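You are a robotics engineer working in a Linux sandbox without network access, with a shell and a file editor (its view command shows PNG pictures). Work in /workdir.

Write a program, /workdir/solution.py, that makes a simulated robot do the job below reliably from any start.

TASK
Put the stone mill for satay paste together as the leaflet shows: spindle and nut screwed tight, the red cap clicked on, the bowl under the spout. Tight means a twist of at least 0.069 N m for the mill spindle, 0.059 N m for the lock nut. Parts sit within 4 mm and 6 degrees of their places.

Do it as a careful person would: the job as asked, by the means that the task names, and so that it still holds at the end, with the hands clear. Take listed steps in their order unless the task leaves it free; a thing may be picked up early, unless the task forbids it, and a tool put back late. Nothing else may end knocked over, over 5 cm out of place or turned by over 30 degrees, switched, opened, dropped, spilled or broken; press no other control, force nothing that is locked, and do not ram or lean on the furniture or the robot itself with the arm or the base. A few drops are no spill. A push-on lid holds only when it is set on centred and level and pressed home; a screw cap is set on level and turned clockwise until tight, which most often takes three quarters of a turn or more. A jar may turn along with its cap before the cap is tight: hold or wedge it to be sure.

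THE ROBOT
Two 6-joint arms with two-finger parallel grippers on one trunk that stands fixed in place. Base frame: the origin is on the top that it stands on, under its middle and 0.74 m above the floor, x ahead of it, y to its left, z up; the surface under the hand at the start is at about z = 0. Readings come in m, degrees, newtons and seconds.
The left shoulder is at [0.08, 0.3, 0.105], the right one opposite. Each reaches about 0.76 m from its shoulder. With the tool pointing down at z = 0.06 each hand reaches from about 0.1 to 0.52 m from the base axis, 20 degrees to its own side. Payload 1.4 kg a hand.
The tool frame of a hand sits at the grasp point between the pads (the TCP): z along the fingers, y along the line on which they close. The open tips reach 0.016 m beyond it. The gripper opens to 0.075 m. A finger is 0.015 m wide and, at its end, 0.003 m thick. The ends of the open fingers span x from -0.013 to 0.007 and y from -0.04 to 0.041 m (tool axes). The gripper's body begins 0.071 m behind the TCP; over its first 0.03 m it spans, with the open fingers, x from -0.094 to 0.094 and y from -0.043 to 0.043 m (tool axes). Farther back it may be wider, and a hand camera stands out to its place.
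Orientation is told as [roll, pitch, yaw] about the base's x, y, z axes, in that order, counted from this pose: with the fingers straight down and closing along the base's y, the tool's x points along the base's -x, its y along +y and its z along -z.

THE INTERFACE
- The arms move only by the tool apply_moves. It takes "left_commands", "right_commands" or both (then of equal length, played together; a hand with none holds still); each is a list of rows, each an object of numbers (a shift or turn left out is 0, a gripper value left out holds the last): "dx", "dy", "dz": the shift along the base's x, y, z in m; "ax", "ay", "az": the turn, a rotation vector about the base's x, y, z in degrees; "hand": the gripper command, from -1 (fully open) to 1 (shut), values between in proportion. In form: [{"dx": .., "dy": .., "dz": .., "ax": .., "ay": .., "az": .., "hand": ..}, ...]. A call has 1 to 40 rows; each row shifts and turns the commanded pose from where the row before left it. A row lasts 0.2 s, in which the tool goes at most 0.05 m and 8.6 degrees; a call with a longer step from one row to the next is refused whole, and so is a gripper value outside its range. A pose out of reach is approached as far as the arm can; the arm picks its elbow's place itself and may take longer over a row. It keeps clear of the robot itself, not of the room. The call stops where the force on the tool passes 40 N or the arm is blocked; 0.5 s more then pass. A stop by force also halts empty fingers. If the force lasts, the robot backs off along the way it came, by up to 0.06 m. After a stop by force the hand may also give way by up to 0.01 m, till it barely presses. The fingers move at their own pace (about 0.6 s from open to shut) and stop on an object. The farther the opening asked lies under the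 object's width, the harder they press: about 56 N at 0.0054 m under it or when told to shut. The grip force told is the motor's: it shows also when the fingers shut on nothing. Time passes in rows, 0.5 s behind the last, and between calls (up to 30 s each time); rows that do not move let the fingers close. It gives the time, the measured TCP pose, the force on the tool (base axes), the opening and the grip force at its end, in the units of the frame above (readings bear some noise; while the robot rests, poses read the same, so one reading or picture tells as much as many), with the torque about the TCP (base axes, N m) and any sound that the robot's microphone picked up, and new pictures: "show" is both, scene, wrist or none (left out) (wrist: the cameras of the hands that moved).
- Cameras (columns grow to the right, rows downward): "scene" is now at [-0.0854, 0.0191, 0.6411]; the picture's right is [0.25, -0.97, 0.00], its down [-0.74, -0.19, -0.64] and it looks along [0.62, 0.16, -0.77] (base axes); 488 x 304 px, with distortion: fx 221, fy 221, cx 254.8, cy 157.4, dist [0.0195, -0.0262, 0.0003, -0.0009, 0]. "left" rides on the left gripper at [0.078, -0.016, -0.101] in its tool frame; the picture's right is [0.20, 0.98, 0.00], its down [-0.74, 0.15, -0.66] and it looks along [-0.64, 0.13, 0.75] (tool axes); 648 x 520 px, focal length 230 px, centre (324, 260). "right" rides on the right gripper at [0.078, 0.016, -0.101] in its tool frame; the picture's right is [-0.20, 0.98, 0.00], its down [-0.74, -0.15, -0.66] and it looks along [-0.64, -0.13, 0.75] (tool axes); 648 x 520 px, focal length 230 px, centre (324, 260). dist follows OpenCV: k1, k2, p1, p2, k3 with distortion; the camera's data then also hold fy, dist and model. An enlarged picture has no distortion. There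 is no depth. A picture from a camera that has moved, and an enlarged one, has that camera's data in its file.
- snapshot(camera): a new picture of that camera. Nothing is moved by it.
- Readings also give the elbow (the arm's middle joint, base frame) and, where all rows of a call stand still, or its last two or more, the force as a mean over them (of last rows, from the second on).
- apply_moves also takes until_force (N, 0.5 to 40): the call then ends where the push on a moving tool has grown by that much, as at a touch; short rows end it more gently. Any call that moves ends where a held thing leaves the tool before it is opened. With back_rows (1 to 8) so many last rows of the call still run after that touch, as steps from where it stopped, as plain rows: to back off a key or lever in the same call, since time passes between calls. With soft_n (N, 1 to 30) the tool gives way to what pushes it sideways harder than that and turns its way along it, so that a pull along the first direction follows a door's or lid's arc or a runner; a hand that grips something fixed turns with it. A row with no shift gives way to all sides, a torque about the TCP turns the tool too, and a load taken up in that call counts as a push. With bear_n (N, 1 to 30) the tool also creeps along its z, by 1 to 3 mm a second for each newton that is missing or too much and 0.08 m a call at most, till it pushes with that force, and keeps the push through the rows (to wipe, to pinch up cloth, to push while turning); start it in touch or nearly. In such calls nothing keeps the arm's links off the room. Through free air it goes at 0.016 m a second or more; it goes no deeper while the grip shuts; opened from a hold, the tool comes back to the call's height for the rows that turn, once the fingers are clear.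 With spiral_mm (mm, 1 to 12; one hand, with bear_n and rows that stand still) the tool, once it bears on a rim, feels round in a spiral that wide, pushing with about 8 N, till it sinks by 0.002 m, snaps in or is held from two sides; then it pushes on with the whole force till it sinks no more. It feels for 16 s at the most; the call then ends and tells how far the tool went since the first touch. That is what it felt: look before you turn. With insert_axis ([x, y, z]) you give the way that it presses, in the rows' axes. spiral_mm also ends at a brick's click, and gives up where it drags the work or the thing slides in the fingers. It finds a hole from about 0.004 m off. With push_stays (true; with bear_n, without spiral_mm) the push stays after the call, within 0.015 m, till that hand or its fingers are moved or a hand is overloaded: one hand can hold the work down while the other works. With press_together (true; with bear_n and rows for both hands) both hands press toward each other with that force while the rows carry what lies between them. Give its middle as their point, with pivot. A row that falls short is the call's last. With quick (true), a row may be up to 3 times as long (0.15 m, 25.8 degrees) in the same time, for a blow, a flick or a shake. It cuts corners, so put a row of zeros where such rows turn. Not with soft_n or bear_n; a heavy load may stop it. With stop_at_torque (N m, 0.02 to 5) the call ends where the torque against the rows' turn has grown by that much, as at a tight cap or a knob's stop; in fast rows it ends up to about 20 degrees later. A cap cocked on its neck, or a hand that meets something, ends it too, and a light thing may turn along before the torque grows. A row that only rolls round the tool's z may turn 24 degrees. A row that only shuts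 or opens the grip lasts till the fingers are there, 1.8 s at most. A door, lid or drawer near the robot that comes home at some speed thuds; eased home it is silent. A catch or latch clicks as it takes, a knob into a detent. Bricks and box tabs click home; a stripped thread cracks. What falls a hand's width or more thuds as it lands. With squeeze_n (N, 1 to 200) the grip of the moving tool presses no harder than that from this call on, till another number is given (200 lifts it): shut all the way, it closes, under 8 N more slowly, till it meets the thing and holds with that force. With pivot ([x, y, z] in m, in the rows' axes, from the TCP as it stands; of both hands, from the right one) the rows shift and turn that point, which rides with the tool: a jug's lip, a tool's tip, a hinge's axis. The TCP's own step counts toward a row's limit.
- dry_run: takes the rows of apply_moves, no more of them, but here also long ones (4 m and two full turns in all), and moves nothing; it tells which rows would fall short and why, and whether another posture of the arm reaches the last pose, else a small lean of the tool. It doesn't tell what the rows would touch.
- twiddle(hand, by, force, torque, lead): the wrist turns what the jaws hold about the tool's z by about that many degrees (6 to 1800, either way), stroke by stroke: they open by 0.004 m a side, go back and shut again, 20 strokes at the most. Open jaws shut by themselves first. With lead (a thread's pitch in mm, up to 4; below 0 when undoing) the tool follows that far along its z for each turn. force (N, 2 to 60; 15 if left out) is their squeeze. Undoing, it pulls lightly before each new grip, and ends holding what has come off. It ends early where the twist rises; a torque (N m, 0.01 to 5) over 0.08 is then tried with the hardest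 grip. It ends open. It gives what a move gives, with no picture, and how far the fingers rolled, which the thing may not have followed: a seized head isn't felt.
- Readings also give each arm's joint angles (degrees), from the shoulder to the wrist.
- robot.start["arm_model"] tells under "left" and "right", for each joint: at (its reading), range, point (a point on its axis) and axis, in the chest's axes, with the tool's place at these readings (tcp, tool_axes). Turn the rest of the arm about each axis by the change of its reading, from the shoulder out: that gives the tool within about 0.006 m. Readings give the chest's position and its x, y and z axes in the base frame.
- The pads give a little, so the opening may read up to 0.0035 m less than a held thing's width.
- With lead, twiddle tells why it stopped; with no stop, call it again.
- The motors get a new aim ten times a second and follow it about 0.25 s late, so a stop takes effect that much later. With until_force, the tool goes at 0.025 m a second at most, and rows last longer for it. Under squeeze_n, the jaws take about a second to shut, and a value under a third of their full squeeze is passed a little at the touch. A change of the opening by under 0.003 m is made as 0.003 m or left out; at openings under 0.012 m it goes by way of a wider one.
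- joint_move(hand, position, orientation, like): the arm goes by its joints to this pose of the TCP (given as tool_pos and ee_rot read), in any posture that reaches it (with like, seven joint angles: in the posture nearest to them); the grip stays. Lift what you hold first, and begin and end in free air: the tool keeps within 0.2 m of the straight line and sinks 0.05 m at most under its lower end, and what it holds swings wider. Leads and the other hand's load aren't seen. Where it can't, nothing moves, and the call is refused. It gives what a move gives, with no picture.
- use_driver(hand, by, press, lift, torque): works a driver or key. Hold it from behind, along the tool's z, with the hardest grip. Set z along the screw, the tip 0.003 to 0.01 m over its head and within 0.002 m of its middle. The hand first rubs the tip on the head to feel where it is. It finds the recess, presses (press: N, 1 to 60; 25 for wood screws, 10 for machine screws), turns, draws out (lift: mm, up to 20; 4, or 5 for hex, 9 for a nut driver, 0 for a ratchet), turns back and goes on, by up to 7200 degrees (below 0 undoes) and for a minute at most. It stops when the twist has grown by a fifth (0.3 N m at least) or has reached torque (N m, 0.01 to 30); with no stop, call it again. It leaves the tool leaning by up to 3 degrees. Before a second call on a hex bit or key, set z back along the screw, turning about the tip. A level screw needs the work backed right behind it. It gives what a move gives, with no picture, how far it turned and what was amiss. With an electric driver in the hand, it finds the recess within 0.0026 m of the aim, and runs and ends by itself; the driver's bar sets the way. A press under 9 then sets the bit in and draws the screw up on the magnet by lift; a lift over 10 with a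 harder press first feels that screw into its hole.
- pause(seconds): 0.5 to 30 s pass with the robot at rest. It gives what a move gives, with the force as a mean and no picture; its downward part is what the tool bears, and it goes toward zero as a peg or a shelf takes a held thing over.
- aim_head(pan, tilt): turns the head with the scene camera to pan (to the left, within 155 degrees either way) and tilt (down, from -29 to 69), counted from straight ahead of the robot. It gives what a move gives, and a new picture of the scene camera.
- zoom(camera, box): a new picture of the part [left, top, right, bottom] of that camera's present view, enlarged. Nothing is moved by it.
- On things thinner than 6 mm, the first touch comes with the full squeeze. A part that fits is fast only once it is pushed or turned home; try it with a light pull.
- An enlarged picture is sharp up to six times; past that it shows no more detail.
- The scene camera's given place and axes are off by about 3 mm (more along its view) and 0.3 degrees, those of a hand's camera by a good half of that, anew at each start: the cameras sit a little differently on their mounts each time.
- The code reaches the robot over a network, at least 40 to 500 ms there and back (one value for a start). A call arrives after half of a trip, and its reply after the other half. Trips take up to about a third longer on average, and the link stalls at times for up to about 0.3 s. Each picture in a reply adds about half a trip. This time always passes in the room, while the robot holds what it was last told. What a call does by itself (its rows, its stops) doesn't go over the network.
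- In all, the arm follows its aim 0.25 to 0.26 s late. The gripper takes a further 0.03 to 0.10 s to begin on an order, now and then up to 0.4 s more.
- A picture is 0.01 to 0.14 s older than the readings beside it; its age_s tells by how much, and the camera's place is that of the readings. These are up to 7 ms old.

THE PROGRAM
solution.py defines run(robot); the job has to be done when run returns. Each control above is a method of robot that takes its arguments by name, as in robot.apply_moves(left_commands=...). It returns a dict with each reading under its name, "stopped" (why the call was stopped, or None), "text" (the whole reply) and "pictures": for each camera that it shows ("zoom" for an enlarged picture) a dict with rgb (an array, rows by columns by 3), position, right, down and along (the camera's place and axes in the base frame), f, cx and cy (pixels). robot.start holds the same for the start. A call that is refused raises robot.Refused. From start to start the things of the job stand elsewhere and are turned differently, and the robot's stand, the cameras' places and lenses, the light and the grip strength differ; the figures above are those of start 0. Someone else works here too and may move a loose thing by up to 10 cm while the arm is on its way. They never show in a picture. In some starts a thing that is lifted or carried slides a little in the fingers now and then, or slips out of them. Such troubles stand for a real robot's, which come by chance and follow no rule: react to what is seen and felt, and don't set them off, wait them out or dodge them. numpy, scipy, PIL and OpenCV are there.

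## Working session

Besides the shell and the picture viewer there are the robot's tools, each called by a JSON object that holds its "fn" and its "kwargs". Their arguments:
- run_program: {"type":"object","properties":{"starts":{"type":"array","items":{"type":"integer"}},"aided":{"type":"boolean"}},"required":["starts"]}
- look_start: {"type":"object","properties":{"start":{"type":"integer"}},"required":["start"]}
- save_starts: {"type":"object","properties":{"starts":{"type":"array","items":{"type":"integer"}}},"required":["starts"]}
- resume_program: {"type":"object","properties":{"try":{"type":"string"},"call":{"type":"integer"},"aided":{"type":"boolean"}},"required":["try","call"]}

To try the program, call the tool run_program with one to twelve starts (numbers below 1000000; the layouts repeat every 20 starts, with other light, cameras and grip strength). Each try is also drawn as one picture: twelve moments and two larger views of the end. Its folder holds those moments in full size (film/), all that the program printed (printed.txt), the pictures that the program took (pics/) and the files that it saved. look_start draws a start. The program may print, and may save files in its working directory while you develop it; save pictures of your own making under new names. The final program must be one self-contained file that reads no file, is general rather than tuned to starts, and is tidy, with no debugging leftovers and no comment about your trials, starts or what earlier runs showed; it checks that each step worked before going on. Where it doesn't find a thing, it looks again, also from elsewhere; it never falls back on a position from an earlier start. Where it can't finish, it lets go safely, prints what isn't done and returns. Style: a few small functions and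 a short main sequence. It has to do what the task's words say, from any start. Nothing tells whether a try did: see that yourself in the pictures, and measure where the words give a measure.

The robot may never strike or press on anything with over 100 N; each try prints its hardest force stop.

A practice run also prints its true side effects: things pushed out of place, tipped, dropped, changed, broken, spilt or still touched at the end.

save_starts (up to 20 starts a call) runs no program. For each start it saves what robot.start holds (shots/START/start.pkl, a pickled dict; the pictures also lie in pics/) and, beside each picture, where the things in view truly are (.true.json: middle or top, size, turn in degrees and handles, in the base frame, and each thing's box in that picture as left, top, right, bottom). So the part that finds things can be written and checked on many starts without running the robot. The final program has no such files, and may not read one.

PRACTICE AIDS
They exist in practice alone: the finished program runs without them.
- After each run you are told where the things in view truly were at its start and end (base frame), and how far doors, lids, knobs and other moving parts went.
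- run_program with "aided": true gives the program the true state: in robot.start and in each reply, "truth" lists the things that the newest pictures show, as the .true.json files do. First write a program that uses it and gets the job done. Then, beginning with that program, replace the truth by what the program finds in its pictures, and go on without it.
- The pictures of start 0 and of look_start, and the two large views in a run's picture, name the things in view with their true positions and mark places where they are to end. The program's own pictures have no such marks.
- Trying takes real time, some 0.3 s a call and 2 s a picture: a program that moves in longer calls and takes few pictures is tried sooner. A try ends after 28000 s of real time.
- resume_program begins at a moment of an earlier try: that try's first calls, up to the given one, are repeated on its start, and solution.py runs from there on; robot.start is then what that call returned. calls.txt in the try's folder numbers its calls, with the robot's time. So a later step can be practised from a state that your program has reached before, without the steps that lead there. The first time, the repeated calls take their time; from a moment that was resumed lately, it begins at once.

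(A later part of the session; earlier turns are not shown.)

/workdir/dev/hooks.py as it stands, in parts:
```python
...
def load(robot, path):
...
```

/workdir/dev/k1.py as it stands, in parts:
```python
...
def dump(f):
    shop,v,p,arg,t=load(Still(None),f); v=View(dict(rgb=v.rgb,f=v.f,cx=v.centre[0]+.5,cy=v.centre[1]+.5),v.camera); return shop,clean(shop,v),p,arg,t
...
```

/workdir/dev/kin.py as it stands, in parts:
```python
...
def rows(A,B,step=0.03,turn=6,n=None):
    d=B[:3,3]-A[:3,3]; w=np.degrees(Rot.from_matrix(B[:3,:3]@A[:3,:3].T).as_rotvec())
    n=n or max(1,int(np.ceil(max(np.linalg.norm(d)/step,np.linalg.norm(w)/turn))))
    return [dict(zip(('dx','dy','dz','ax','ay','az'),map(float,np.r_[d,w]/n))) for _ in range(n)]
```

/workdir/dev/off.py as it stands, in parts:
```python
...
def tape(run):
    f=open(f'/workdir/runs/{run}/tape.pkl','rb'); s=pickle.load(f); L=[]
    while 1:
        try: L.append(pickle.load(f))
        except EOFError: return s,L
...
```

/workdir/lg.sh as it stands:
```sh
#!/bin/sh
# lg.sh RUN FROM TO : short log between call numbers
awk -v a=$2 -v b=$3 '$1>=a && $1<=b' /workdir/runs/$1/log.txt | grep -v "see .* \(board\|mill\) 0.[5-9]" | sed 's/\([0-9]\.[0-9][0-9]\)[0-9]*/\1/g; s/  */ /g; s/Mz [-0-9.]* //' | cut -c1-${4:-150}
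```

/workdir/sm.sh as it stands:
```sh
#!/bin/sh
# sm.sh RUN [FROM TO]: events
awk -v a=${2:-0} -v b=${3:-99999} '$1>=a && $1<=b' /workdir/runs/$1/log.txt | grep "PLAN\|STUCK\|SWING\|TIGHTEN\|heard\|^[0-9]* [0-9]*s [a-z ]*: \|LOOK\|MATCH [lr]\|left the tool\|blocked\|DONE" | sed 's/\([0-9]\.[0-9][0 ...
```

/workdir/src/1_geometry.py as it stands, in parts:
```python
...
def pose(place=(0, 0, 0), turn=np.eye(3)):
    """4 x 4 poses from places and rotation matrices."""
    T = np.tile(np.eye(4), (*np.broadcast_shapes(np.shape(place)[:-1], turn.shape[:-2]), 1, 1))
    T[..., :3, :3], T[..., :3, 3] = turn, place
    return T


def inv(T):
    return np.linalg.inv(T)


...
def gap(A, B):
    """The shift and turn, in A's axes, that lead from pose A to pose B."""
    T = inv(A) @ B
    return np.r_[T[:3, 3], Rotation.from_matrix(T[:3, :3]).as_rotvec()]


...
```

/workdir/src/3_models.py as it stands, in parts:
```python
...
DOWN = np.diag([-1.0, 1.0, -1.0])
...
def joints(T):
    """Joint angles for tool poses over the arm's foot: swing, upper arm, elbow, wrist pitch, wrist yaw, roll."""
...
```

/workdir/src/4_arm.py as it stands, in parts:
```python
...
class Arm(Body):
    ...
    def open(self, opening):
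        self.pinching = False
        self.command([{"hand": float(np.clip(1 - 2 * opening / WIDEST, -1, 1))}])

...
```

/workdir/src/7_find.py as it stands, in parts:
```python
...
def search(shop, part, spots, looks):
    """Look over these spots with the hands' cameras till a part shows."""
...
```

{"fn": "run_program", "kwargs": {"starts": [40,44,45,48,55,57,46,53,42,47], "aided": true}}

```text
start 40: the program ran to its end; ended at 1634 s after 1150 calls; force stops 0; side effects: none; picture: runs/023_start40/film.png
truly, at the start (base frame, m): brass bearing ring middle [0.274, 0.185, 0.019], turned -90.0 degrees; upper millstone middle [0.271, 0.331, 0.034], turned 87.0 degrees; crank arm middle [0.223, -0.235, 0.046], turned 95.0 degrees; drive peg middle [0.524, 0.083, 0.036], turned -42.0 degrees; white washer middle [0.274, 0.12, 0.018], turned -90.0 degrees; crank grip middle [0.54, -0.188, 0.033], turned 148.0 degrees; small blue bowl middle [0.506, -0.267, 0.025], turned 49.0 degrees; mill spindle middle [0.474, 0.345, 0.055], turned -90.0 degrees; lock nut middle [0.289, -0.047, 0.016], turned -33.0 degrees; grip cap middle [0.219, -0.023, 0.016], turned -5.0 degrees; stone mill base middle [0.414, -0.02, 0.054], turned -90.0 degrees; stone mill board middle [0.374, -0.015, 0.014], turned -90.0 degrees; stone mill leaflet middle [0.669, -0.015, 0.133], turned -90.0 degrees
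truly, at the end (base frame, m): upper millstone middle [0.414, 0.026, 0.124], turned -89.0 degrees; crank arm middle [0.413, -0.021, 0.182], turned -90.0 degrees; drive peg middle [0.414, -0.012, 0.146], turned -46.0 degrees; white washer middle [0.414, 0.025, 0.163], turned 89.0 degrees; crank grip middle [0.413, -0.066, 0.182], turned 161.0 degrees; feed hopper middle [0.414, 0.063, 0.15], turned -150.0 degrees; small blue bowl middle [0.414, -0.096, 0.039], turned 105.0 degrees; mill spindle middle [0.413, 0.025, 0.135], turned 170.0 degrees; lock nut middle [0.413, 0.025, 0.172], turned -6.0 degrees; grip cap middle [0.413, -0.067, 0.214], turned -38.0 degrees
The mill is put together.
END 1632.3 1150 cpu 245

start 44: the program ran to its end; ended at 1689 s after 1205 calls; force stops 0; side effects: none; picture: runs/023_start44/film.png
truly, at the start (base frame, m): brass bearing ring middle [0.274, 0.185, 0.019], turned -90.0 degrees; upper millstone middle [0.3, 0.302, 0.034], turned 140.0 degrees; crank arm middle [0.212, -0.199, 0.044], turned -136.0 degrees; drive peg middle [0.343, 0.398, 0.012], turned 72.0 degrees; white washer middle [0.274, 0.12, 0.018], turned -90.0 degrees; crank grip middle [0.404, -0.24, 0.033], turned 14.0 degrees; feed hopper middle [0.405, 0.252, 0.039], turned -156.0 degrees; small blue bowl middle [0.45, -0.323, 0.025], turned -108.0 degrees; mill spindle middle [0.474, 0.345, 0.055], turned -90.0 degrees; lock nut middle [0.279, -0.041, 0.016], turned 23.0 degrees; grip cap middle [0.158, -0.014, 0.009], turned 86.0 degrees; stone mill base middle [0.414, -0.02, 0.054], turned -90.0 degrees; stone mill leaflet middle [0.663, -0.122, 0.133], turned -88.0 degrees; stone mill board middle [0.374, -0.015, 0.014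], turned -90.0 degrees
truly, at the end (base frame, m): upper millstone middle [0.414, 0.026, 0.124], turned -89.0 degrees; crank arm middle [0.413, -0.021, 0.182], turned -91.0 degrees; drive peg middle [0.413, -0.012, 0.146], turned -142.0 degrees; white washer middle [0.413, 0.024, 0.163], turned 67.0 degrees; crank grip middle [0.413, -0.066, 0.182], turned 38.0 degrees; feed hopper middle [0.413, 0.063, 0.15], turned 154.0 degrees; small blue bowl middle [0.417, -0.098, 0.042], turned -44.0 degrees; mill spindle middle [0.413, 0.025, 0.135], turned -142.0 degrees; lock nut middle [0.413, 0.025, 0.172], turned 16.0 degrees; grip cap middle [0.412, -0.067, 0.214], turned 84.0 degrees
The mill is put together.
END 1688.2 1205 cpu 186

start 45: the program ran to its end; ended at 769 s after 358 calls; force stops 0; side effects: none; picture: runs/023_start45/film.png
truly, at the start (base frame, m): brass bearing ring middle [0.274, 0.185, 0.019], turned -90.0 degrees; upper millstone middle [0.399, 0.256, 0.034], turned -64.0 degrees; crank arm middle [0.17, -0.192, 0.039], turned 119.0 degrees; drive peg middle [0.506, 0.338, 0.036], turned -88.0 degrees; white washer middle [0.274, 0.12, 0.018], turned -90.0 degrees; crank grip middle [0.491, -0.372, 0.033], turned 180.0 degrees; small blue bowl middle [0.361, -0.386, 0.025], turned -112.0 degrees; mill spindle middle [0.474, 0.345, 0.055], turned -90.0 degrees; lock nut middle [0.227, 0.187, 0.016], turned 63.0 degrees; grip cap middle [0.235, -0.076, 0.016], turned 38.0 degrees; stone mill base middle [0.414, -0.02, 0.054], turned -90.0 degrees; stone mill board middle [0.374, -0.015, 0.014], turned -90.0 degrees; stone mill leaflet middle [0.669, -0.015, 0.133], turned -90.0 degrees
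truly, at the end (base frame, m): upper millstone middle [0.355, -0.224, 0.034], turned -109.0 degrees; crank arm middle [0.17, -0.192, 0.039], turned 119.0 degrees; drive peg middle [0.506, 0.338, 0.036], turned -88.0 degrees; white washer middle [0.274, 0.12, 0.018], turned -90.0 degrees; crank grip middle [0.491, -0.372, 0.033], turned 180.0 degrees; feed hopper middle [0.528, 0.425, 0.03], turned -146.0 degrees; small blue bowl middle [0.361, -0.386, 0.025], turned -112.0 degrees; lock nut middle [0.227, 0.187, 0.016], turned 63.0 degrees; grip cap middle [0.235, -0.076, 0.016], turned 38.0 degrees; stone mill base middle [0.415, -0.02, 0.054], turned -90.0 degrees; stone mill board middle [0.374, -0.015, 0.014], turned -90.0 degrees; stone mill leaflet middle [0.669, -0.015, 0.133], turned -90.0 degrees
upper stone: the arm was stopped on its way
upper stone: the arm was stopped on its way
upper stone: the arm met something
upper stone: the arm met something
upper stone: the arm was stopped on its way
Not done: upper stone, crank arm, drive peg, white washer, lock nut, crank grip, red cap, feed hopper, bowl
END 768.9 358 cpu 100

start 48: the program ran to its end; ended at 1670 s after 1158 calls; force stops 0; side effects: none; picture: runs/023_start48/film.png
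truly, at the start (base frame, m): brass bearing ring middle [0.274, 0.185, 0.019], turned -90.0 degrees; upper millstone middle [0.353, 0.338, 0.034], turned 144.0 degrees; crank arm middle [0.193, -0.197, 0.042], turned 151.0 degrees; drive peg middle [0.5, 0.429, 0.007], turned 32.0 degrees; white washer middle [0.274, 0.12, 0.018], turned -90.0 degrees; crank grip middle [0.563, -0.124, 0.025], turned -102.0 degrees; feed hopper middle [0.492, 0.166, 0.039], turned -102.0 degrees; small blue bowl middle [0.378, -0.247, 0.025], turned 95.0 degrees; mill spindle middle [0.474, 0.345, 0.055], turned -90.0 degrees; lock nut middle [0.293, 0.07, 0.016], turned 127.0 degrees; grip cap middle [0.194, -0.009, 0.011], turned 104.0 degrees; stone mill base middle [0.414, -0.02, 0.054], turned -90.0 degrees; stone mill board middle [0.374, -0.015, 0.014], turned -90.0 degrees; stone mill leaflet middle [0.669, -0.015, 0.133], turned -90.0 degrees
truly, at the end (base frame, m): upper millstone middle [0.414, 0.025, 0.124], turned -90.0 degrees; crank arm middle [0.414, -0.021, 0.182], turned -89.0 degrees; drive peg middle [0.414, -0.012, 0.146], turned -38.0 degrees; white washer middle [0.414, 0.024, 0.163], turned 149.0 degrees; crank grip middle [0.415, -0.066, 0.182], turned -67.0 degrees; feed hopper middle [0.414, 0.062, 0.15], turned -144.0 degrees; small blue bowl middle [0.414, -0.098, 0.039], turned 105.0 degrees; mill spindle middle [0.414, 0.025, 0.135], turned -141.0 degrees; lock nut middle [0.414, 0.025, 0.172], turned 126.0 degrees; grip cap middle [0.415, -0.067, 0.214], turned -34.0 degrees
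The mill is put together.
END 1668.7 1158 cpu 184

start 55: the program ran to its end; ended at 1664 s after 718 calls; force stops 0; side effects: none; picture: runs/023_start55/film.png
truly, at the start (base frame, m): brass bearing ring middle [0.224, 0.135, 0.019], turned -90.0 degrees; upper millstone middle [0.224, 0.282, 0.034], turned 73.0 degrees; crank arm middle [0.197, -0.003, 0.044], turned -23.0 degrees; drive peg middle [0.3, 0.14, 0.036], turned 38.0 degrees; white washer middle [0.224, 0.07, 0.018], turned -90.0 degrees; crank grip middle [0.482, -0.106, 0.033], turned 89.0 degrees; feed hopper middle [0.34, 0.19, 0.039], turned 134.0 degrees; small blue bowl middle [0.308, -0.32, 0.025], turned -80.0 degrees; mill spindle middle [0.424, 0.295, 0.055], turned -90.0 degrees; lock nut middle [0.134, 0.182, 0.013], turned 94.0 degrees; grip cap middle [0.087, -0.112, 0.007], turned -37.0 degrees; stone mill base middle [0.364, -0.07, 0.054], turned -90.0 degrees; stone mill board middle [0.324, -0.065, 0.014], turned -90.0 degrees; stone mill leaflet middle [0.611, 0.049, 0.133], turned -91.0 degrees
truly, at the end (base frame, m): upper millstone middle [0.364, -0.025, 0.124], turned -89.0 degrees; crank arm middle [0.369, -0.073, 0.181], turned -85.0 degrees; drive peg middle [0.367, -0.062, 0.146], turned 12.0 degrees; white washer middle [0.224, 0.07, 0.018], turned -90.0 degrees; feed hopper middle [0.34, 0.19, 0.039], turned 134.0 degrees; small blue bowl middle [0.308, -0.32, 0.025], turned -80.0 degrees; mill spindle middle [0.364, -0.025, 0.135], turned -139.0 degrees; lock nut middle [0.134, 0.182, 0.013], turned 94.0 degrees; grip cap middle [0.087, -0.112, 0.007], turned -37.0 degrees; stone mill base middle [0.364, -0.07, 0.054], turned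 -90.0 degrees; stone mill board middle [0.324, -0.065, 0.014], turned -90.0 degrees; stone mill leaflet middle [0.611, 0.049, 0.133], turned -91.0 degrees
white washer: there is no way to hold it
white washer: the arm was stopped on its way
white washer: it does not lie as it did
white washer: it does not lie as it did
white washer: it does not lie as it did
Not done: white washer, lock nut, crank grip, red cap, feed hopper, bowl
END 1663.7 718 cpu 497

start 57: the program ran to its end; ended at 1646 s after 1177 calls; force stops 0; side effects: none; picture: runs/023_start57/film.png
truly, at the start (base frame, m): brass bearing ring middle [0.274, 0.185, 0.019], turned -90.0 degrees; upper millstone middle [0.353, 0.334, 0.034], turned 47.0 degrees; crank arm middle [0.244, -0.205, 0.046], turned 60.0 degrees; drive peg middle [0.45, 0.183, 0.036], turned -160.0 degrees; white washer middle [0.274, 0.12, 0.018], turned -90.0 degrees; crank grip middle [0.562, -0.024, 0.025], turned -79.0 degrees; feed hopper middle [0.374, 0.192, 0.039], turned 89.0 degrees; small blue bowl middle [0.51, -0.274, 0.025], turned 144.0 degrees; mill spindle middle [0.474, 0.345, 0.055], turned -90.0 degrees; lock nut middle [0.322, 0.208, 0.016], turned 119.0 degrees; grip cap middle [0.209, -0.062, 0.016], turned 62.0 degrees; stone mill base middle [0.414, -0.02, 0.054], turned -90.0 degrees; stone mill board middle [0.374, -0.015, 0.014], turned -90.0 degrees; stone mill leaflet middle [0.669, -0.015, 0.133], turned -90.0 degrees
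truly, at the end (base frame, m): upper millstone middle [0.414, 0.025, 0.124], turned -90.0 degrees; crank arm middle [0.41, -0.02, 0.182], turned -94.0 degrees; drive peg middle [0.412, -0.012, 0.147], turned 116.0 degrees; white washer middle [0.414, 0.025, 0.163], turned 73.0 degrees; crank grip middle [0.562, -0.024, 0.025], turned -79.0 degrees; feed hopper middle [0.374, 0.192, 0.039], turned 89.0 degrees; small blue bowl middle [0.51, -0.274, 0.025], turned 144.0 degrees; mill spindle middle [0.413, 0.025, 0.135], turned -128.0 degrees; lock nut middle [0.413, 0.025, 0.172], turned 84.0 degrees; grip cap middle [0.209, -0.062, 0.016], turned 62.0 degrees
crank grip: there is no way to hold it
crank grip: there is no way to hold it
crank grip: there is no way to hold it
crank grip: there is no way to hold it
crank grip: there is no way to hold it
Not done: crank grip, red cap, feed hopper, bowl
END 1645.8 1177 cpu 272

start 46: the program ran to its end; ended at 1624 s after 1121 calls; force stops 0; side effects: none; picture: runs/023_start46/film.png
truly, at the start (base frame, m): brass bearing ring middle [0.274, 0.135, 0.019], turned -90.0 degrees; upper millstone middle [0.329, 0.323, 0.034], turned 137.0 degrees; crank arm middle [0.273, -0.295, 0.051], turned 95.0 degrees; drive peg middle [0.348, 0.23, 0.036], turned -148.0 degrees; white washer middle [0.274, 0.07, 0.018], turned -90.0 degrees; crank grip middle [0.524, -0.107, 0.033], turned -177.0 degrees; feed hopper middle [0.512, 0.34, 0.039], turned 41.0 degrees; small blue bowl middle [0.4, -0.44, 0.025], turned 146.0 degrees; mill spindle middle [0.474, 0.295, 0.055], turned -90.0 degrees; lock nut middle [0.194, 0.032, 0.009], turned 9.0 degrees; grip cap middle [0.264, -0.129, 0.016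], turned 18.0 degrees; stone mill base middle [0.414, -0.07, 0.054], turned -90.0 degrees; stone mill board middle [0.374, -0.065, 0.014], turned -90.0 degrees; stone mill leaflet middle [0.664, -0.065, 0.133], turned -89.0 degrees
truly, at the end (base frame, m): upper millstone middle [0.415, -0.026, 0.124], turned -90.0 degrees; crank arm middle [0.415, -0.071, 0.182], turned -90.0 degrees; drive peg middle [0.415, -0.062, 0.147], turned 151.0 degrees; white washer middle [0.415, -0.026, 0.163], turned 151.0 degrees; crank grip middle [0.415, -0.115, 0.182], turned 162.0 degrees; feed hopper middle [0.415, 0.011, 0.15], turned -24.0 degrees; small blue bowl middle [0.416, -0.148, 0.039], turned -124.0 degrees; mill spindle middle [0.415, -0.025, 0.135], turned -117.0 degrees; lock nut middle [0.415, -0.025, 0.172], turned -124.0 degrees; grip cap middle [0.415, -0.117, 0.214], turned 12.0 degrees
The mill is put together.
END 1622.9 1121 cpu 189

start 53: the program ran to its end; ended at 2269 s after 1528 calls; force stops 11, the hardest at 47 N; side effects: none; picture: runs/023_start53/film.png
truly, at the start (base frame, m): brass bearing ring middle [0.274, 0.185, 0.019], turned -90.0 degrees; upper millstone middle [0.498, 0.421, 0.03], turned 89.0 degrees; crank arm middle [0.28, -0.149, 0.044], turned 77.0 degrees; drive peg middle [0.397, 0.43, 0.027], turned 172.0 degrees; white washer middle [0.274, 0.12, 0.018], turned -90.0 degrees; crank grip middle [0.384, -0.344, 0.033], turned -95.0 degrees; feed hopper middle [0.339, 0.262, 0.039], turned 80.0 degrees; small blue bowl middle [0.46, -0.387, 0.025], turned 175.0 degrees; mill spindle middle [0.474, 0.345, 0.055], turned -90.0 degrees; lock nut middle [0.123, 0.051, 0.007], turned 177.0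 degrees; grip cap middle [0.159, -0.019, 0.007], turned 14.0 degrees; stone mill base middle [0.414, -0.02, 0.054], turned -90.0 degrees; stone mill board middle [0.374, -0.015, 0.014], turned -90.0 degrees; stone mill leaflet middle [0.661, -0.005, 0.133], turned -89.0 degrees
truly, at the end (base frame, m): upper millstone middle [0.414, 0.025, 0.124], turned -90.0 degrees; crank arm middle [0.414, -0.024, 0.18], turned -90.0 degrees; drive peg middle [0.283, 0.037, 0.016], turned -81.0 degrees; white washer middle [0.274, 0.12, 0.018], turned -90.0 degrees; crank grip middle [0.384, -0.344, 0.033], turned -95.0 degrees; feed hopper middle [0.339, 0.262, 0.039], turned 80.0 degrees; small blue bowl middle [0.46, -0.387, 0.025], turned 175.0 degrees; lock nut middle [0.121, 0.05, 0.007], turned 175.0 degrees; stone mill board middle [0.374, -0.015, 0.014], turned -90.0 degrees; stone mill base middle [0.414, -0.02, 0.054], turned -90.0 degrees; stone mill leaflet middle [0.661, -0.005, 0.133], turned -89.0 degrees
drive peg: the place is out of reach
drive peg: it does not go in
drive peg: it does not go in
drive peg: the arm met something
drive peg: it does not go in
Not done: drive peg, white washer, lock nut, crank grip, red cap, feed hopper, bowl
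END 2268.6 1528 cpu 171

start 42: the program ran to its end; ended at 898 s after 510 calls; force stops 0; side effects: none; picture: runs/023_start42/film.png
truly, at the start (base frame, m): brass bearing ring middle [0.224, 0.135, 0.019], turned -90.0 degrees; upper millstone middle [0.293, 0.315, 0.034], turned 164.0 degrees; crank arm middle [0.253, -0.319, 0.046], turned 91.0 degrees; drive peg middle [0.435, 0.379, 0.027], turned -134.0 degrees; white washer middle [0.224, 0.07, 0.018], turned -90.0 degrees; crank grip middle [0.49, -0.229, 0.033], turned 50.0 degrees; feed hopper middle [0.186, 0.237, 0.039], turned 47.0 degrees; small blue bowl middle [0.436, -0.303, 0.025], turned 93.0 degrees; mill spindle middle [0.424, 0.295, 0.055], turned -90.0 degrees; lock nut middle [0.263, 0.194, 0.016], turned 88.0 degrees; grip cap middle [0.203, -0.135, 0.016], turned -34.0 degrees; stone mill base middle [0.364, -0.07, 0.054], turned -90.0 degrees; stone mill board middle [0.324, -0.065, 0.014], turned -90.0 degrees; stone mill leaflet middle [0.619, -0.071, 0.133], turned -90.0 degrees
truly, at the end (base frame, m): upper millstone middle [0.365, -0.024, 0.124], turned -90.0 degrees; crank arm middle [0.366, -0.073, 0.18], turned -89.0 degrees; drive peg middle [0.449, 0.38, 0.027], turned -139.0 degrees; white washer middle [0.224, 0.07, 0.018], turned -90.0 degrees; crank grip middle [0.49, -0.229, 0.033], turned 50.0 degrees; feed hopper middle [0.186, 0.237, 0.039], turned 47.0 degrees; small blue bowl middle [0.436, -0.303, 0.025], turned 92.0 degrees; mill spindle middle [0.365, -0.025, 0.135], turned -125.0 degrees; lock nut middle [0.263, 0.194, 0.016], turned 88.0 degrees; grip cap middle [0.203, -0.135, 0.016], turned -34.0 degrees; stone mill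 base middle [0.365, -0.07, 0.054], turned -90.0 degrees
drive peg: the place is out of reach
drive peg: it lies badly in the fingers
drive peg: it lies badly in the fingers
drive peg: it lies badly in the fingers
drive peg: it lies badly in the fingers
Not done: drive peg, white washer, lock nut, crank grip, red cap, feed hopper, bowl
END 897.7 510 cpu 125

start 47: the program ran to its end; ended at 1820 s after 1024 calls; force stops 0; side effects: none; picture: runs/023_start47/film.png
truly, at the start (base frame, m): brass bearing ring middle [0.274, 0.285, 0.019], turned -90.0 degrees; upper millstone middle [0.409, 0.357, 0.034], turned -6.0 degrees; crank arm middle [0.203, -0.177, 0.044], turned -78.0 degrees; drive peg middle [0.484, 0.491, 0.036], turned -166.0 degrees; white washer middle [0.274, 0.22, 0.018], turned -90.0 degrees; crank grip middle [0.47, -0.105, 0.033], turned 90.0 degrees; feed hopper middle [0.512, 0.28, 0.039], turned -4.0 degrees; small blue bowl middle [0.41, -0.226, 0.025], turned -9.0 degrees; mill spindle middle [0.474, 0.445, 0.055], turned -90.0 degrees; lock nut middle [0.217, 0.214, 0.016], turned -155.0 degrees; grip cap middle [0.154, 0.071, 0.007], turned 11.0 degrees; fire extinguisher middle [-0.199, 0.609, 0.02], turned 0.0 degrees; stone mill base middle [0.414, 0.08, 0.054], turned -90.0 degrees; stone mill board middle [0.374, 0.085, 0.014], turned -90.0 degrees; stone mill leaflet middle [0.664, 0.037, 0.133], turned -90.0 degrees
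truly, at the end (base frame, m): upper millstone middle [0.414, 0.124, 0.124], turned -91.0 degrees; crank arm middle [0.413, 0.079, 0.182], turned -91.0 degrees; drive peg middle [0.413, 0.088, 0.146], turned 102.0 degrees; white washer middle [0.414, 0.124, 0.163], turned -154.0 degrees; crank grip middle [0.413, 0.034, 0.182], turned 112.0 degrees; feed hopper middle [0.415, 0.162, 0.15], turned -66.0 degrees; small blue bowl middle [0.414, 0.003, 0.039], turned 33.0 degrees; mill spindle middle [0.414, 0.124, 0.135], turned -139.0 degrees; lock nut middle [0.414, 0.124, 0.172], turned 155.0 degrees; grip cap middle [0.412, 0.033, 0.214], turned 18.0 degrees; stone mill base middle [0.414, 0.079, 0.054], turned -90.0 degrees
The mill is put together.
END 1817.7 1024 cpu 183
```

```bash
cd /workdir
for s in 45 42; do echo "== $s"; ./sm.sh 023_start$s 230 | cut -c1-1500; done; ./lg.sh 023_start45 318 358 210 | grep " mv \|: " | head -40
```

```text
== 45
235 LOOK brass ring right 10 10 0.73 13;236 MATCH right brass ring 0.93 29;240 PLAN brass ring right cost 2.0 lean 52 ;309 LOOK upper stone left 9 9 0.84 90;310 MATCH left upper stone 0.87 103;314 PLAN upper stone left cost 0.7 lean 53 ;333 stopped in row 20 (left hand): the arm was blocked;333 upper stone: the arm was stopped on its way;336 stopped in row 20 (left hand): the arm was blocked;336 upper stone: the arm was stopped on its way;338 stopped in row 5 (left hand): the arm was blocked;343 stopped in row 5 (left hand): the arm was blocked;343 upper stone: the arm met something;350 stopped in row 3 (left hand): the arm was blocked;350 upper stone: the arm met something;353 stopped in row 20 (left hand): the arm was blocked;353 upper stone: the arm was stopped on its way;
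== 42
232 PLAN brass ring right cost 2.1 lean 52 ;300 LOOK upper stone left 11 11 0.70 73;301 MATCH left upper stone 0.77 88;305 PLAN upper stone left cost 2.9 lean 45 ;366 SWING upper stone left -40.67 0.0;390 LOOK crank arm right 10 10 0.67 51;391 MATCH right crank arm 0.68 54;395 PLAN crank arm right cost 2.4 lean 38 ;448 SWING crank arm left -71.02 0.0;473 LOOK drive peg left 9 9 0.69 16;474 MATCH left drive peg 0.78 23;478 PLAN drive peg left cost 1.1 lean 38 ;497 drive peg: the place is out of reach;499 drive peg: it lies badly in the fingers;501 drive peg: it lies badly in the fingers;503 drive peg: it lies badly in the fingers;505 drive peg: it lies badly in the fingers;
319 690s mv l 5 [ -2.17 0.48 -29. ] p [385.3 256.9 108.5] F [1.2, -0.1, 0.3] o 73.7 0.2 
321 692s mv l 4 [ 1.38 0.26 -19.92] p [387.8 256.9 87.8] F [0.3, 0.7, 0.2] o 73.7 0.0 
322 694s mv l 3 [-0.9 0.21 0.62] p [387.8 256.9 87.7] F [1.1, -0.7, 1.0] o 73.7 0.0 
323 695s mv l 3 [-0.79 0.18 0.62] p [387.2 256.7 87.6] F [1.4, -0.9, -0.1] o 73.7 0.1 
324 697s mv l 3 [-0.31 0.27 0.59] p [385.9 257. 87.3] F [0.1, 0.2, -0.4] o 73.7 0.1 
325 698s mv l 3 [0.47 0.09 0.77] p [385.4 257.5 86.9] F [-0.1, -0.4, -1.6] o 73.7 0.0 
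326 700s mv l 3 [ 0.77 -0.21 1.01] p [386.7 257.3 88.8] F [-0.6, -0.3, -0.3] o 73.7 0.0 
328 702s mv l 3 [-0.44 0.17 0.06] p [385.9 257.6 88.3] F [0.2, -0.8, -1.2] o 73.7 0.1 
329 704s mv l 1 [0. 0. 0.] {'squeeze_n': 200} p [386. 257.1 89. ] F [1.0, -0.4, -0.2] o 50.8 54.1 
330 706s mv l 7 [-1.02 0.48 50.08] p [363.9 261. 103. ] F [1.7, 0.3, -6.7] o 50.6 53.3 
331 708s mv l 5 [17.2 -2.75 28.6 ] p [381.7 258. 125.7] F [0.1, 1.3, -7.3] o 50.6 53.7 
332 710s mv l 3 [ 2.36 -0.3 9.33] p [385.4 257.5 132.4] F [1.0, 0.2, -7.1] o 50.6 53.1 
333 715s mv l 20 [ 12.69 -235.28 157.25] p [402.2 31.9 262.8] F [-0.5, 0.4, -1.7] o 50.2 50.8 stops so far: 1 | stopped in row 20 (left hand): the arm was blocked; the commanded pose is now the measured one
333 715s upper stone: the arm was stopped on its way
334 716s mv l 1 [-0. 0. 0.] p [402.2 31.9 263.1] F [-0.5, 0.1, -2.6] o 50.4 53.1 stops so far: 1
335 718s mv l 5 [-0.75 1.02 49.87] p [399.5 34.6 296.2] F [-2.7, 2.2, -9.3] o 50.4 52.5 stops so far: 1
336 724s mv l 20 [ -52.78 -279.75 -170.3 ] p [ 342.9 -232.2 99.7] F [0.4, 0.0, -1.2] o 50.4 52.7 stops so far: 2 | stopped in row 20 (left hand): the arm was blocked; the commanded pose is now the measured one
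336 724s upper stone: the arm was stopped on its way
337 725s mv l 1 [ 0. -0. 0.] p [ 342.9 -232.2 99.8] F [0.1, -0.9, -1.0] o 50.4 51.7 stops so far: 2
338 728s mv l 5 [-0.39 1.28 50.01] p [ 332.6 -218.1 109.6] F [-0.7, 0.8, -0.5] o 50.2 50.7 stops so far: 3 | stopped in row 5 (left hand): the arm was blocked; the commanded pose is now the measured one
339 733s mv l 20 [ 14.12 -27.05 16.3 ] p [ 338.7 -230.9 99.7] F [-3.0, 6.9, -4.0] o 50.2 50.2 stops so far: 3
343 738s mv l 5 [ 10.58 -20.66 15.9 ] p [ 349.5 -250.9 100. ] F [-0.6, -0.7, -0.6] o 50.2 51.0 stops so far: 4 | stopped in row 5 (left hand): the arm was blocked; the commanded pose is now the measured one
343 738s upper stone: the arm met something
344 739s mv l 1 [ 0. 0. -0.] p [ 349.5 -251. 100.2] F [-0.3, 0.3, -0.1] o 50.2 50.5 stops so far: 4
345 741s mv l 5 [-0.36 1.37 49.97] p [ 341.5 -233.7 105.2] F [-5.3, 10.8, -9.9] o 50.2 50.8 stops so far: 4
346 746s mv l 20 [ 7.68 -17.5 23.39] p [ 351.2 -248.6 118.2] F [-5.2, 9.3, -8.6] o 50.2 50.8 stops so far: 4
350 750s mv l 3 [-1.45 -4.35 -1.33] p [ 346.1 -247.5 98.8] F [-1.2, 3.3, -0.4] o 49.7 49.1 stops so far: 5 | stopped in row 3 (left hand): the arm was blocked; the commanded pose is now the measured one
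350 750s upper stone: the arm met something
351 752s mv l 1 [ 0. 0. -0.] p [ 346.1 -247.5 98.9] F [-1.3, 1.1, -1.7] o 49.9 50.2 stops so far: 5
352 754s mv l 5 [-0.33 1.32 49.97] p [ 341.6 -237.1 113.9] F [-2.6, 4.9, -8.0] o 49.9 50.2 stops so far: 5
353 759s mv l 20 [ 8.07 -15.51 15.97] p [ 341.3 -243.1 98.5] F [-2.5, 1.9, -1.6] o 49.7 49.2 stops so far: 6 | stopped in row 20 (left hand): the arm was blocked; the commanded pose is now the measured one
353 759s upper stone: the arm was stopped on its way
354 761s mv l 35 [ 0. 0. -280.] {'until_force': 10} p [ 340.3 -243.2 97.7] F [-0.4, 1.4, -2.0] o 49.9 50.5 stops so far: 6 | stopped in row 2 (left hand): the force on the tool changed by as much as was asked; 
355 762s mv l 1 [-0. 0. -0.] p [ 340.4 -243.2 97.7] F [-1.1, 1.8, -1.4] o 49.9 50.4 stops so far: 6
356 763s mv l 1 [0. 0. 0.] p [ 340.7 -243.7 100.9] F [-0.3, -0.9, 1.0] o 62.9 0.0 stops so far: 6
357 766s mv l 10 [-1.8 4.71 81.51] p [ 337.3 -239.7 177.9] F [6.0, -9.1, 4.2] o 62.9 0.0 stops so far: 6
358 769s mv r 10 [ 0.46 -0.29 80. ] p [ 408.4 -331. 490.5] F [-1.4, -1.0, -3.6] o 37.2 0.0 stops so far: 6
```

```bash
cd /workdir && export OMP_NUM_THREADS=1 OPENBLAS_NUM_THREADS=1 && cat > dev/m10.py <<'EOF'
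from off import *
out=[]
for d in sorted(sum((glob.glob('/workdir/runs/%s*'%a) for a in sys.argv[1:]),[])):
    run=d.split('/')[-1]; f=open(d+'/tape.pkl','rb'); s=pickle.load(f); n=0
    def P(r,h): return pose(r[h+'_tool_pos'],Rotation.from_euler('xyz',r[h+'_ee_rot'],degrees=True).as_matrix()@DOWN)
    cmd={h:P(s,h) for h in('left','right')}; last=dict(cmd); foot={'left':pose((.06,.3,0)),'right':pose((.06,-.3,0))}
    while 1:
        try: name,kw,r=pickle.load(f)
        except EOFError: break
        n+=1
        if name!='apply_moves': continue
        h='left' if 'left_commands' in kw else 'right'; rows=kw[h+'_commands']; c0=cmd[h].copy(); st=r['stopped']; k=len(rows)
        if st:
            import re; m=re.search(r'stopped in row (\d+)',r['text']); k=int(m[1]) if m else k
        steps=[]
        for x in rows[:k]:
            dv=np.array([x.get(a,0) for a in('dx','dy','dz')]); cmd[h]=pose(cmd[h][:3,3]+dv,Rotation.from_rotvec([x.get(a,0) for a in('ax','ay','az')],degrees=True).as_matrix()@cmd[h][:3,:3]); steps.append(np.linalg.norm(dv))
        T=P(r,h)
        out.append(dict(run=run,n=n,h=h,st=st,k=k,rows=len(rows),steps=np.array(steps),lag0=gap(last[h],c0),lag=gap(T,cmd[h]),lagw=(cmd[h]-T)[:3,3],dq=joints(inv(foot[h])@cmd[h])-joints(inv(foot[h])@T),q=joints(inv(foot[h])@T),mv=(T-last[h])[:3,3],o=r[h+'_opening'],g=r[h+'_gripper_force']))
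        last[h]=T
        if st: cmd[h]=T.copy()
    print(run,end=' ',flush=True)
pickle.dump(out,open('/tmp/moves.pkl','wb'))
EOF
python3 dev/m10.py 020 021 023; cat > dev/m11.py <<'EOF'
import pickle,numpy as np,collections
np.set_printoptions(precision=0,suppress=True,linewidth=200)
O=pickle.load(open('/tmp/moves.pkl','rb')); print(collections.Counter(str(o['st'])[:40] for o in O))
for o in O:
    if o['st'] and 'block' in o['st']: print(o['run'],o['n'],'%d/%d'%(o['k'],o['rows']),o['steps'][-3:]*1e3,'lag0 %.0f %.0f'%(np.linalg.norm(o['lag0'][:3])*1e3,np.linalg.norm(o['lag0'][3:])*57.3),'lag %.0f %.0f'%(np.linalg.norm(o['lag'][:3])*1e3,np.linalg.norm(o['lag'][3:])*57.3),o['dq']*57.3,'mv',o['mv']*1e3,'o%.0f'%(o['o']*1e3))
for run in sorted({o['run'] for o in O}):
    S=[o for o in O if o['run']==run and .048<o['o']<.053 and o['g']>20 and not o['st']]
    if S: o=max(S,key=lambda o:np.linalg.norm(o['lag'][:3])); print(run,o['n'],o['h'][0],o['rows'],'max lag %.0f %.0f'%(np.linalg.norm(o['lag'][:3])*1e3,np.linalg.norm(o['lag'][3:])*57.3),o['dq']*57.3,end=' | ')
EOF
python3 dev/m11.py
```

```text
020_start1 020_start10 020_start11 020_start12 020_start14 020_start19 020_start3 020_start5 020_start7 020_start9 021_start20 021_start21 021_start23 021_start24 021_start25 021_start26 021_start28 021_start29 021_start33 021_start35 021_start37 021_start38 023_start40 023_start42 023_start44 023_start45 023_start46 023_start47 023_start48 023_start53 023_start55 023_start57 Counter({'None': 19757, 'stopped in row 3 (left hand): the torque': 25, 'stopped in row 2 (left hand): the torque': 17, 'stopped in row 2 (left hand): the force ': 9, 'stopped in row 4 (left hand): the torque': 6, 'stopped in row 1 (left hand): the force ': 5, 'stopped in row 5 (left hand): the torque': 4, 'stopped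 in row 11 (left hand): the torqu': 4, 'stopped in row 2 (right hand): the torqu': 4, 'stopped in row 5 (left hand): the arm wa': 4, 'stopped in row 6 (left hand): the torque': 3, 'stopped in row 8 (left hand): the torque': 3, 'stopped in row 20 (left hand): the arm w': 3, 'stopped in row 15 (left hand): the torqu': 2, 'stopped in row 7 (left hand): the torque': 2, 'stopped in row 4 (right hand): the torqu': 2, 'stopped in row 18 (left hand): the torqu': 2, 'stopped in row 9 (right hand): the torqu': 2, 'stopped in row 13 (left hand): the torqu': 2, 'stopped in row 3 (right hand): the torqu': 2, 'stopped in row 17 (left hand): the torqu': 2, 'stopped in row 7 (right hand): the torqu': 1, 'stopped in row 19 (left hand): the torqu': 1, 'stopped in row 16 (left hand): the torqu': 1, 'stopped in row 4 (right hand): the arm w': 1, 'stopped in row 12 (left hand): the torqu': 1, 'stopped in row 3 (right hand): the held ': 1, 'stopped in row 5 (right hand): the torqu': 1, 'stopped in row 8 (right hand): the arm w': 1, 'stopped in row 30 (left hand): the held ': 1, 'stopped in row 7 (left hand): the force ': 1, 'stopped in row 1 (left hand): the held t': 1, 'stopped in row 9 (left hand): the torque': 1, 'stopped in row 6 (right hand): the torqu': 1, 'stopped in row 35 (left hand): the force': 1, 'stopped in row 3 (left hand): the arm wa': 1, 'stopped in row 13 (right hand): the torq': 1, 'stopped in row 10 (left hand): the torqu': 1, 'stopped in row 14 (left hand): the torqu': 1, 'stopped in row 32 (left hand): the arm w': 1})
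020_start9 304 4/4 [10.  0.  0.] lag0 85 11 lag 127 19 [-0.  4.  7.  7.  3.  0.] mv [ -5. -10. -19.] o50
021_start23 332 8/8 [3. 3. 3.] lag0 107 19 lag 133 25 [ -1.  -5.  -4. -15.  -2.  -1.] mv [0. 3. 4.] o22
023_start44 1080 5/5 [2. 0. 0.] lag0 87 16 lag 97 18 [  0.  -3.  -3. -11.  -0.   1.] mv [ 2. -0.  4.] o17
023_start45 333 20/20 [9. 8. 7.] lag0 50 10 lag 75 15 [ 0.  3.  3. 10. -0.  1.] mv [  17. -226.  130.] o50
023_start45 336 20/20 [24. 23. 19.] lag0 17 3 lag 45 6 [-0.  1.  3.  2.  0. -1.] mv [ -57. -267. -196.] o50
023_start45 338 5/5 [10. 10. 10.] lag0 0 0 lag 43 7 [0. 2. 2. 3. 1. 0.] mv [-10.  14.  10.] o50
023_start45 343 5/5 [9. 0. 0.] lag0 31 6 lag 45 8 [ 0.  2.  1.  5. -1.  0.] mv [ 11. -20.   0.] o50
023_start45 350 3/3 [5. 0. 0.] lag0 58 9 lag 78 12 [-0.  3.  3.  7. -0.  0.] mv [ -5.   1. -19.] o50
023_start45 353 20/20 [12. 11.  9.] lag0 36 6 lag 70 11 [ 0.  3.  2.  6. -0.  0.] mv [ -0.  -6. -15.] o50
023_start55 543 32/32 [11. 10.  9.] lag0 1 0 lag 3 1 [ 0. -1.  0.  0. -0. -0.] mv [-308.  134. -283.] o28
023_start55 544 5/13 [4. 4. 3.] lag0 0 0 lag 9 7 [ 3. -2.  3. -1. -3.  9.] mv [-1. -4. 22.] o28
020_start1 287 l 3 max lag 51 10 [ 0.  1.  3.  6. -2.  0.] | 020_start10 313 l 3 max lag 39 8 [-0.  2.  3.  3. -2.  0.] | 020_start11 342 l 3 max lag 47 9 [0. 1. 4. 3. 1. 0.] | 020_start12 296 l 3 max lag 36 8 [-0.  2.  3.  2. -3.  1.] | 020_start14 313 l 3 max lag 44 9 [ 0.  2.  3.  3. -3.  0.] | 020_start19 305 l 5 max lag 32 7 [-0.  2.  1.  3. -1.  0.] | 020_start3 357 l 5 max lag 28 5 [-1. -0.  4. -1.  4. -2.] | 020_start7 264 l 3 max lag 49 10 [0. 2. 2. 6. 1. 1.] | 020_start9 303 r 6 max lag 85 11 [0. 3. 6. 2. 1. 0.] | 021_start21 351 l 3 max lag 51 10 [ 0.  2.  3.  6. -2. -0.] | 021_start23 571 l 3 max lag 34 7 [-2. -0.  6. -1.  5. -1.] | 021_start26 348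 l 3 max lag 48 9 [ 0.  2.  2.  5. -1. -0.] | 021_start29 340 l 2 max lag 41 8 [ 0.  2.  1.  5.  0. -0.] | 021_start33 454 l 5 max lag 34 7 [ 0.  2.  2.  3. -3.  0.] | 021_start35 337 l 3 max lag 38 8 [-0.  2.  1.  4. -2. -0.] | 021_start37 351 l 5 max lag 37 8 [ 0.  3.  1.  4. -3.  1.] | 021_start38 367 l 5 max lag 33 7 [0. 2. 2. 3. 1. 1.] | 023_start40 409 l 1 max lag 35 7 [-0.  2.  2.  3. -2. -0.] | 023_start42 352 l 2 max lag 37 7 [-0.  3.  1.  3.  3. -1.] | 023_start44 357 l 5 max lag 37 8 [0. 3. 1. 4. 2. 0.] | 023_start45 346 l 20 max lag 58 9 [-0.  2.  2.  5. -0. -0.] | 023_start46 333 l 3 max lag 41 8 [ 0.  2.  4.  2. -3.  1.] | 023_start47 317 l 3 max lag 38 8 [0. 2. 2. 4. 1. 0.] | 023_start48 386 l 2 max lag 35 7 [-0.  3.  1.  4.  2.  0.] | 023_start53 364 l 2 max lag 37 8 [-0.  2.  3.  2. -4.  0.] | 023_start55 349 l 2 max lag 34 7 [-0.  2.  2.  2. -3.  1.] | 023_start57 604 l 2 max lag 37 8 [ 0.  2.  1.  4. -2. -0.] | 
```

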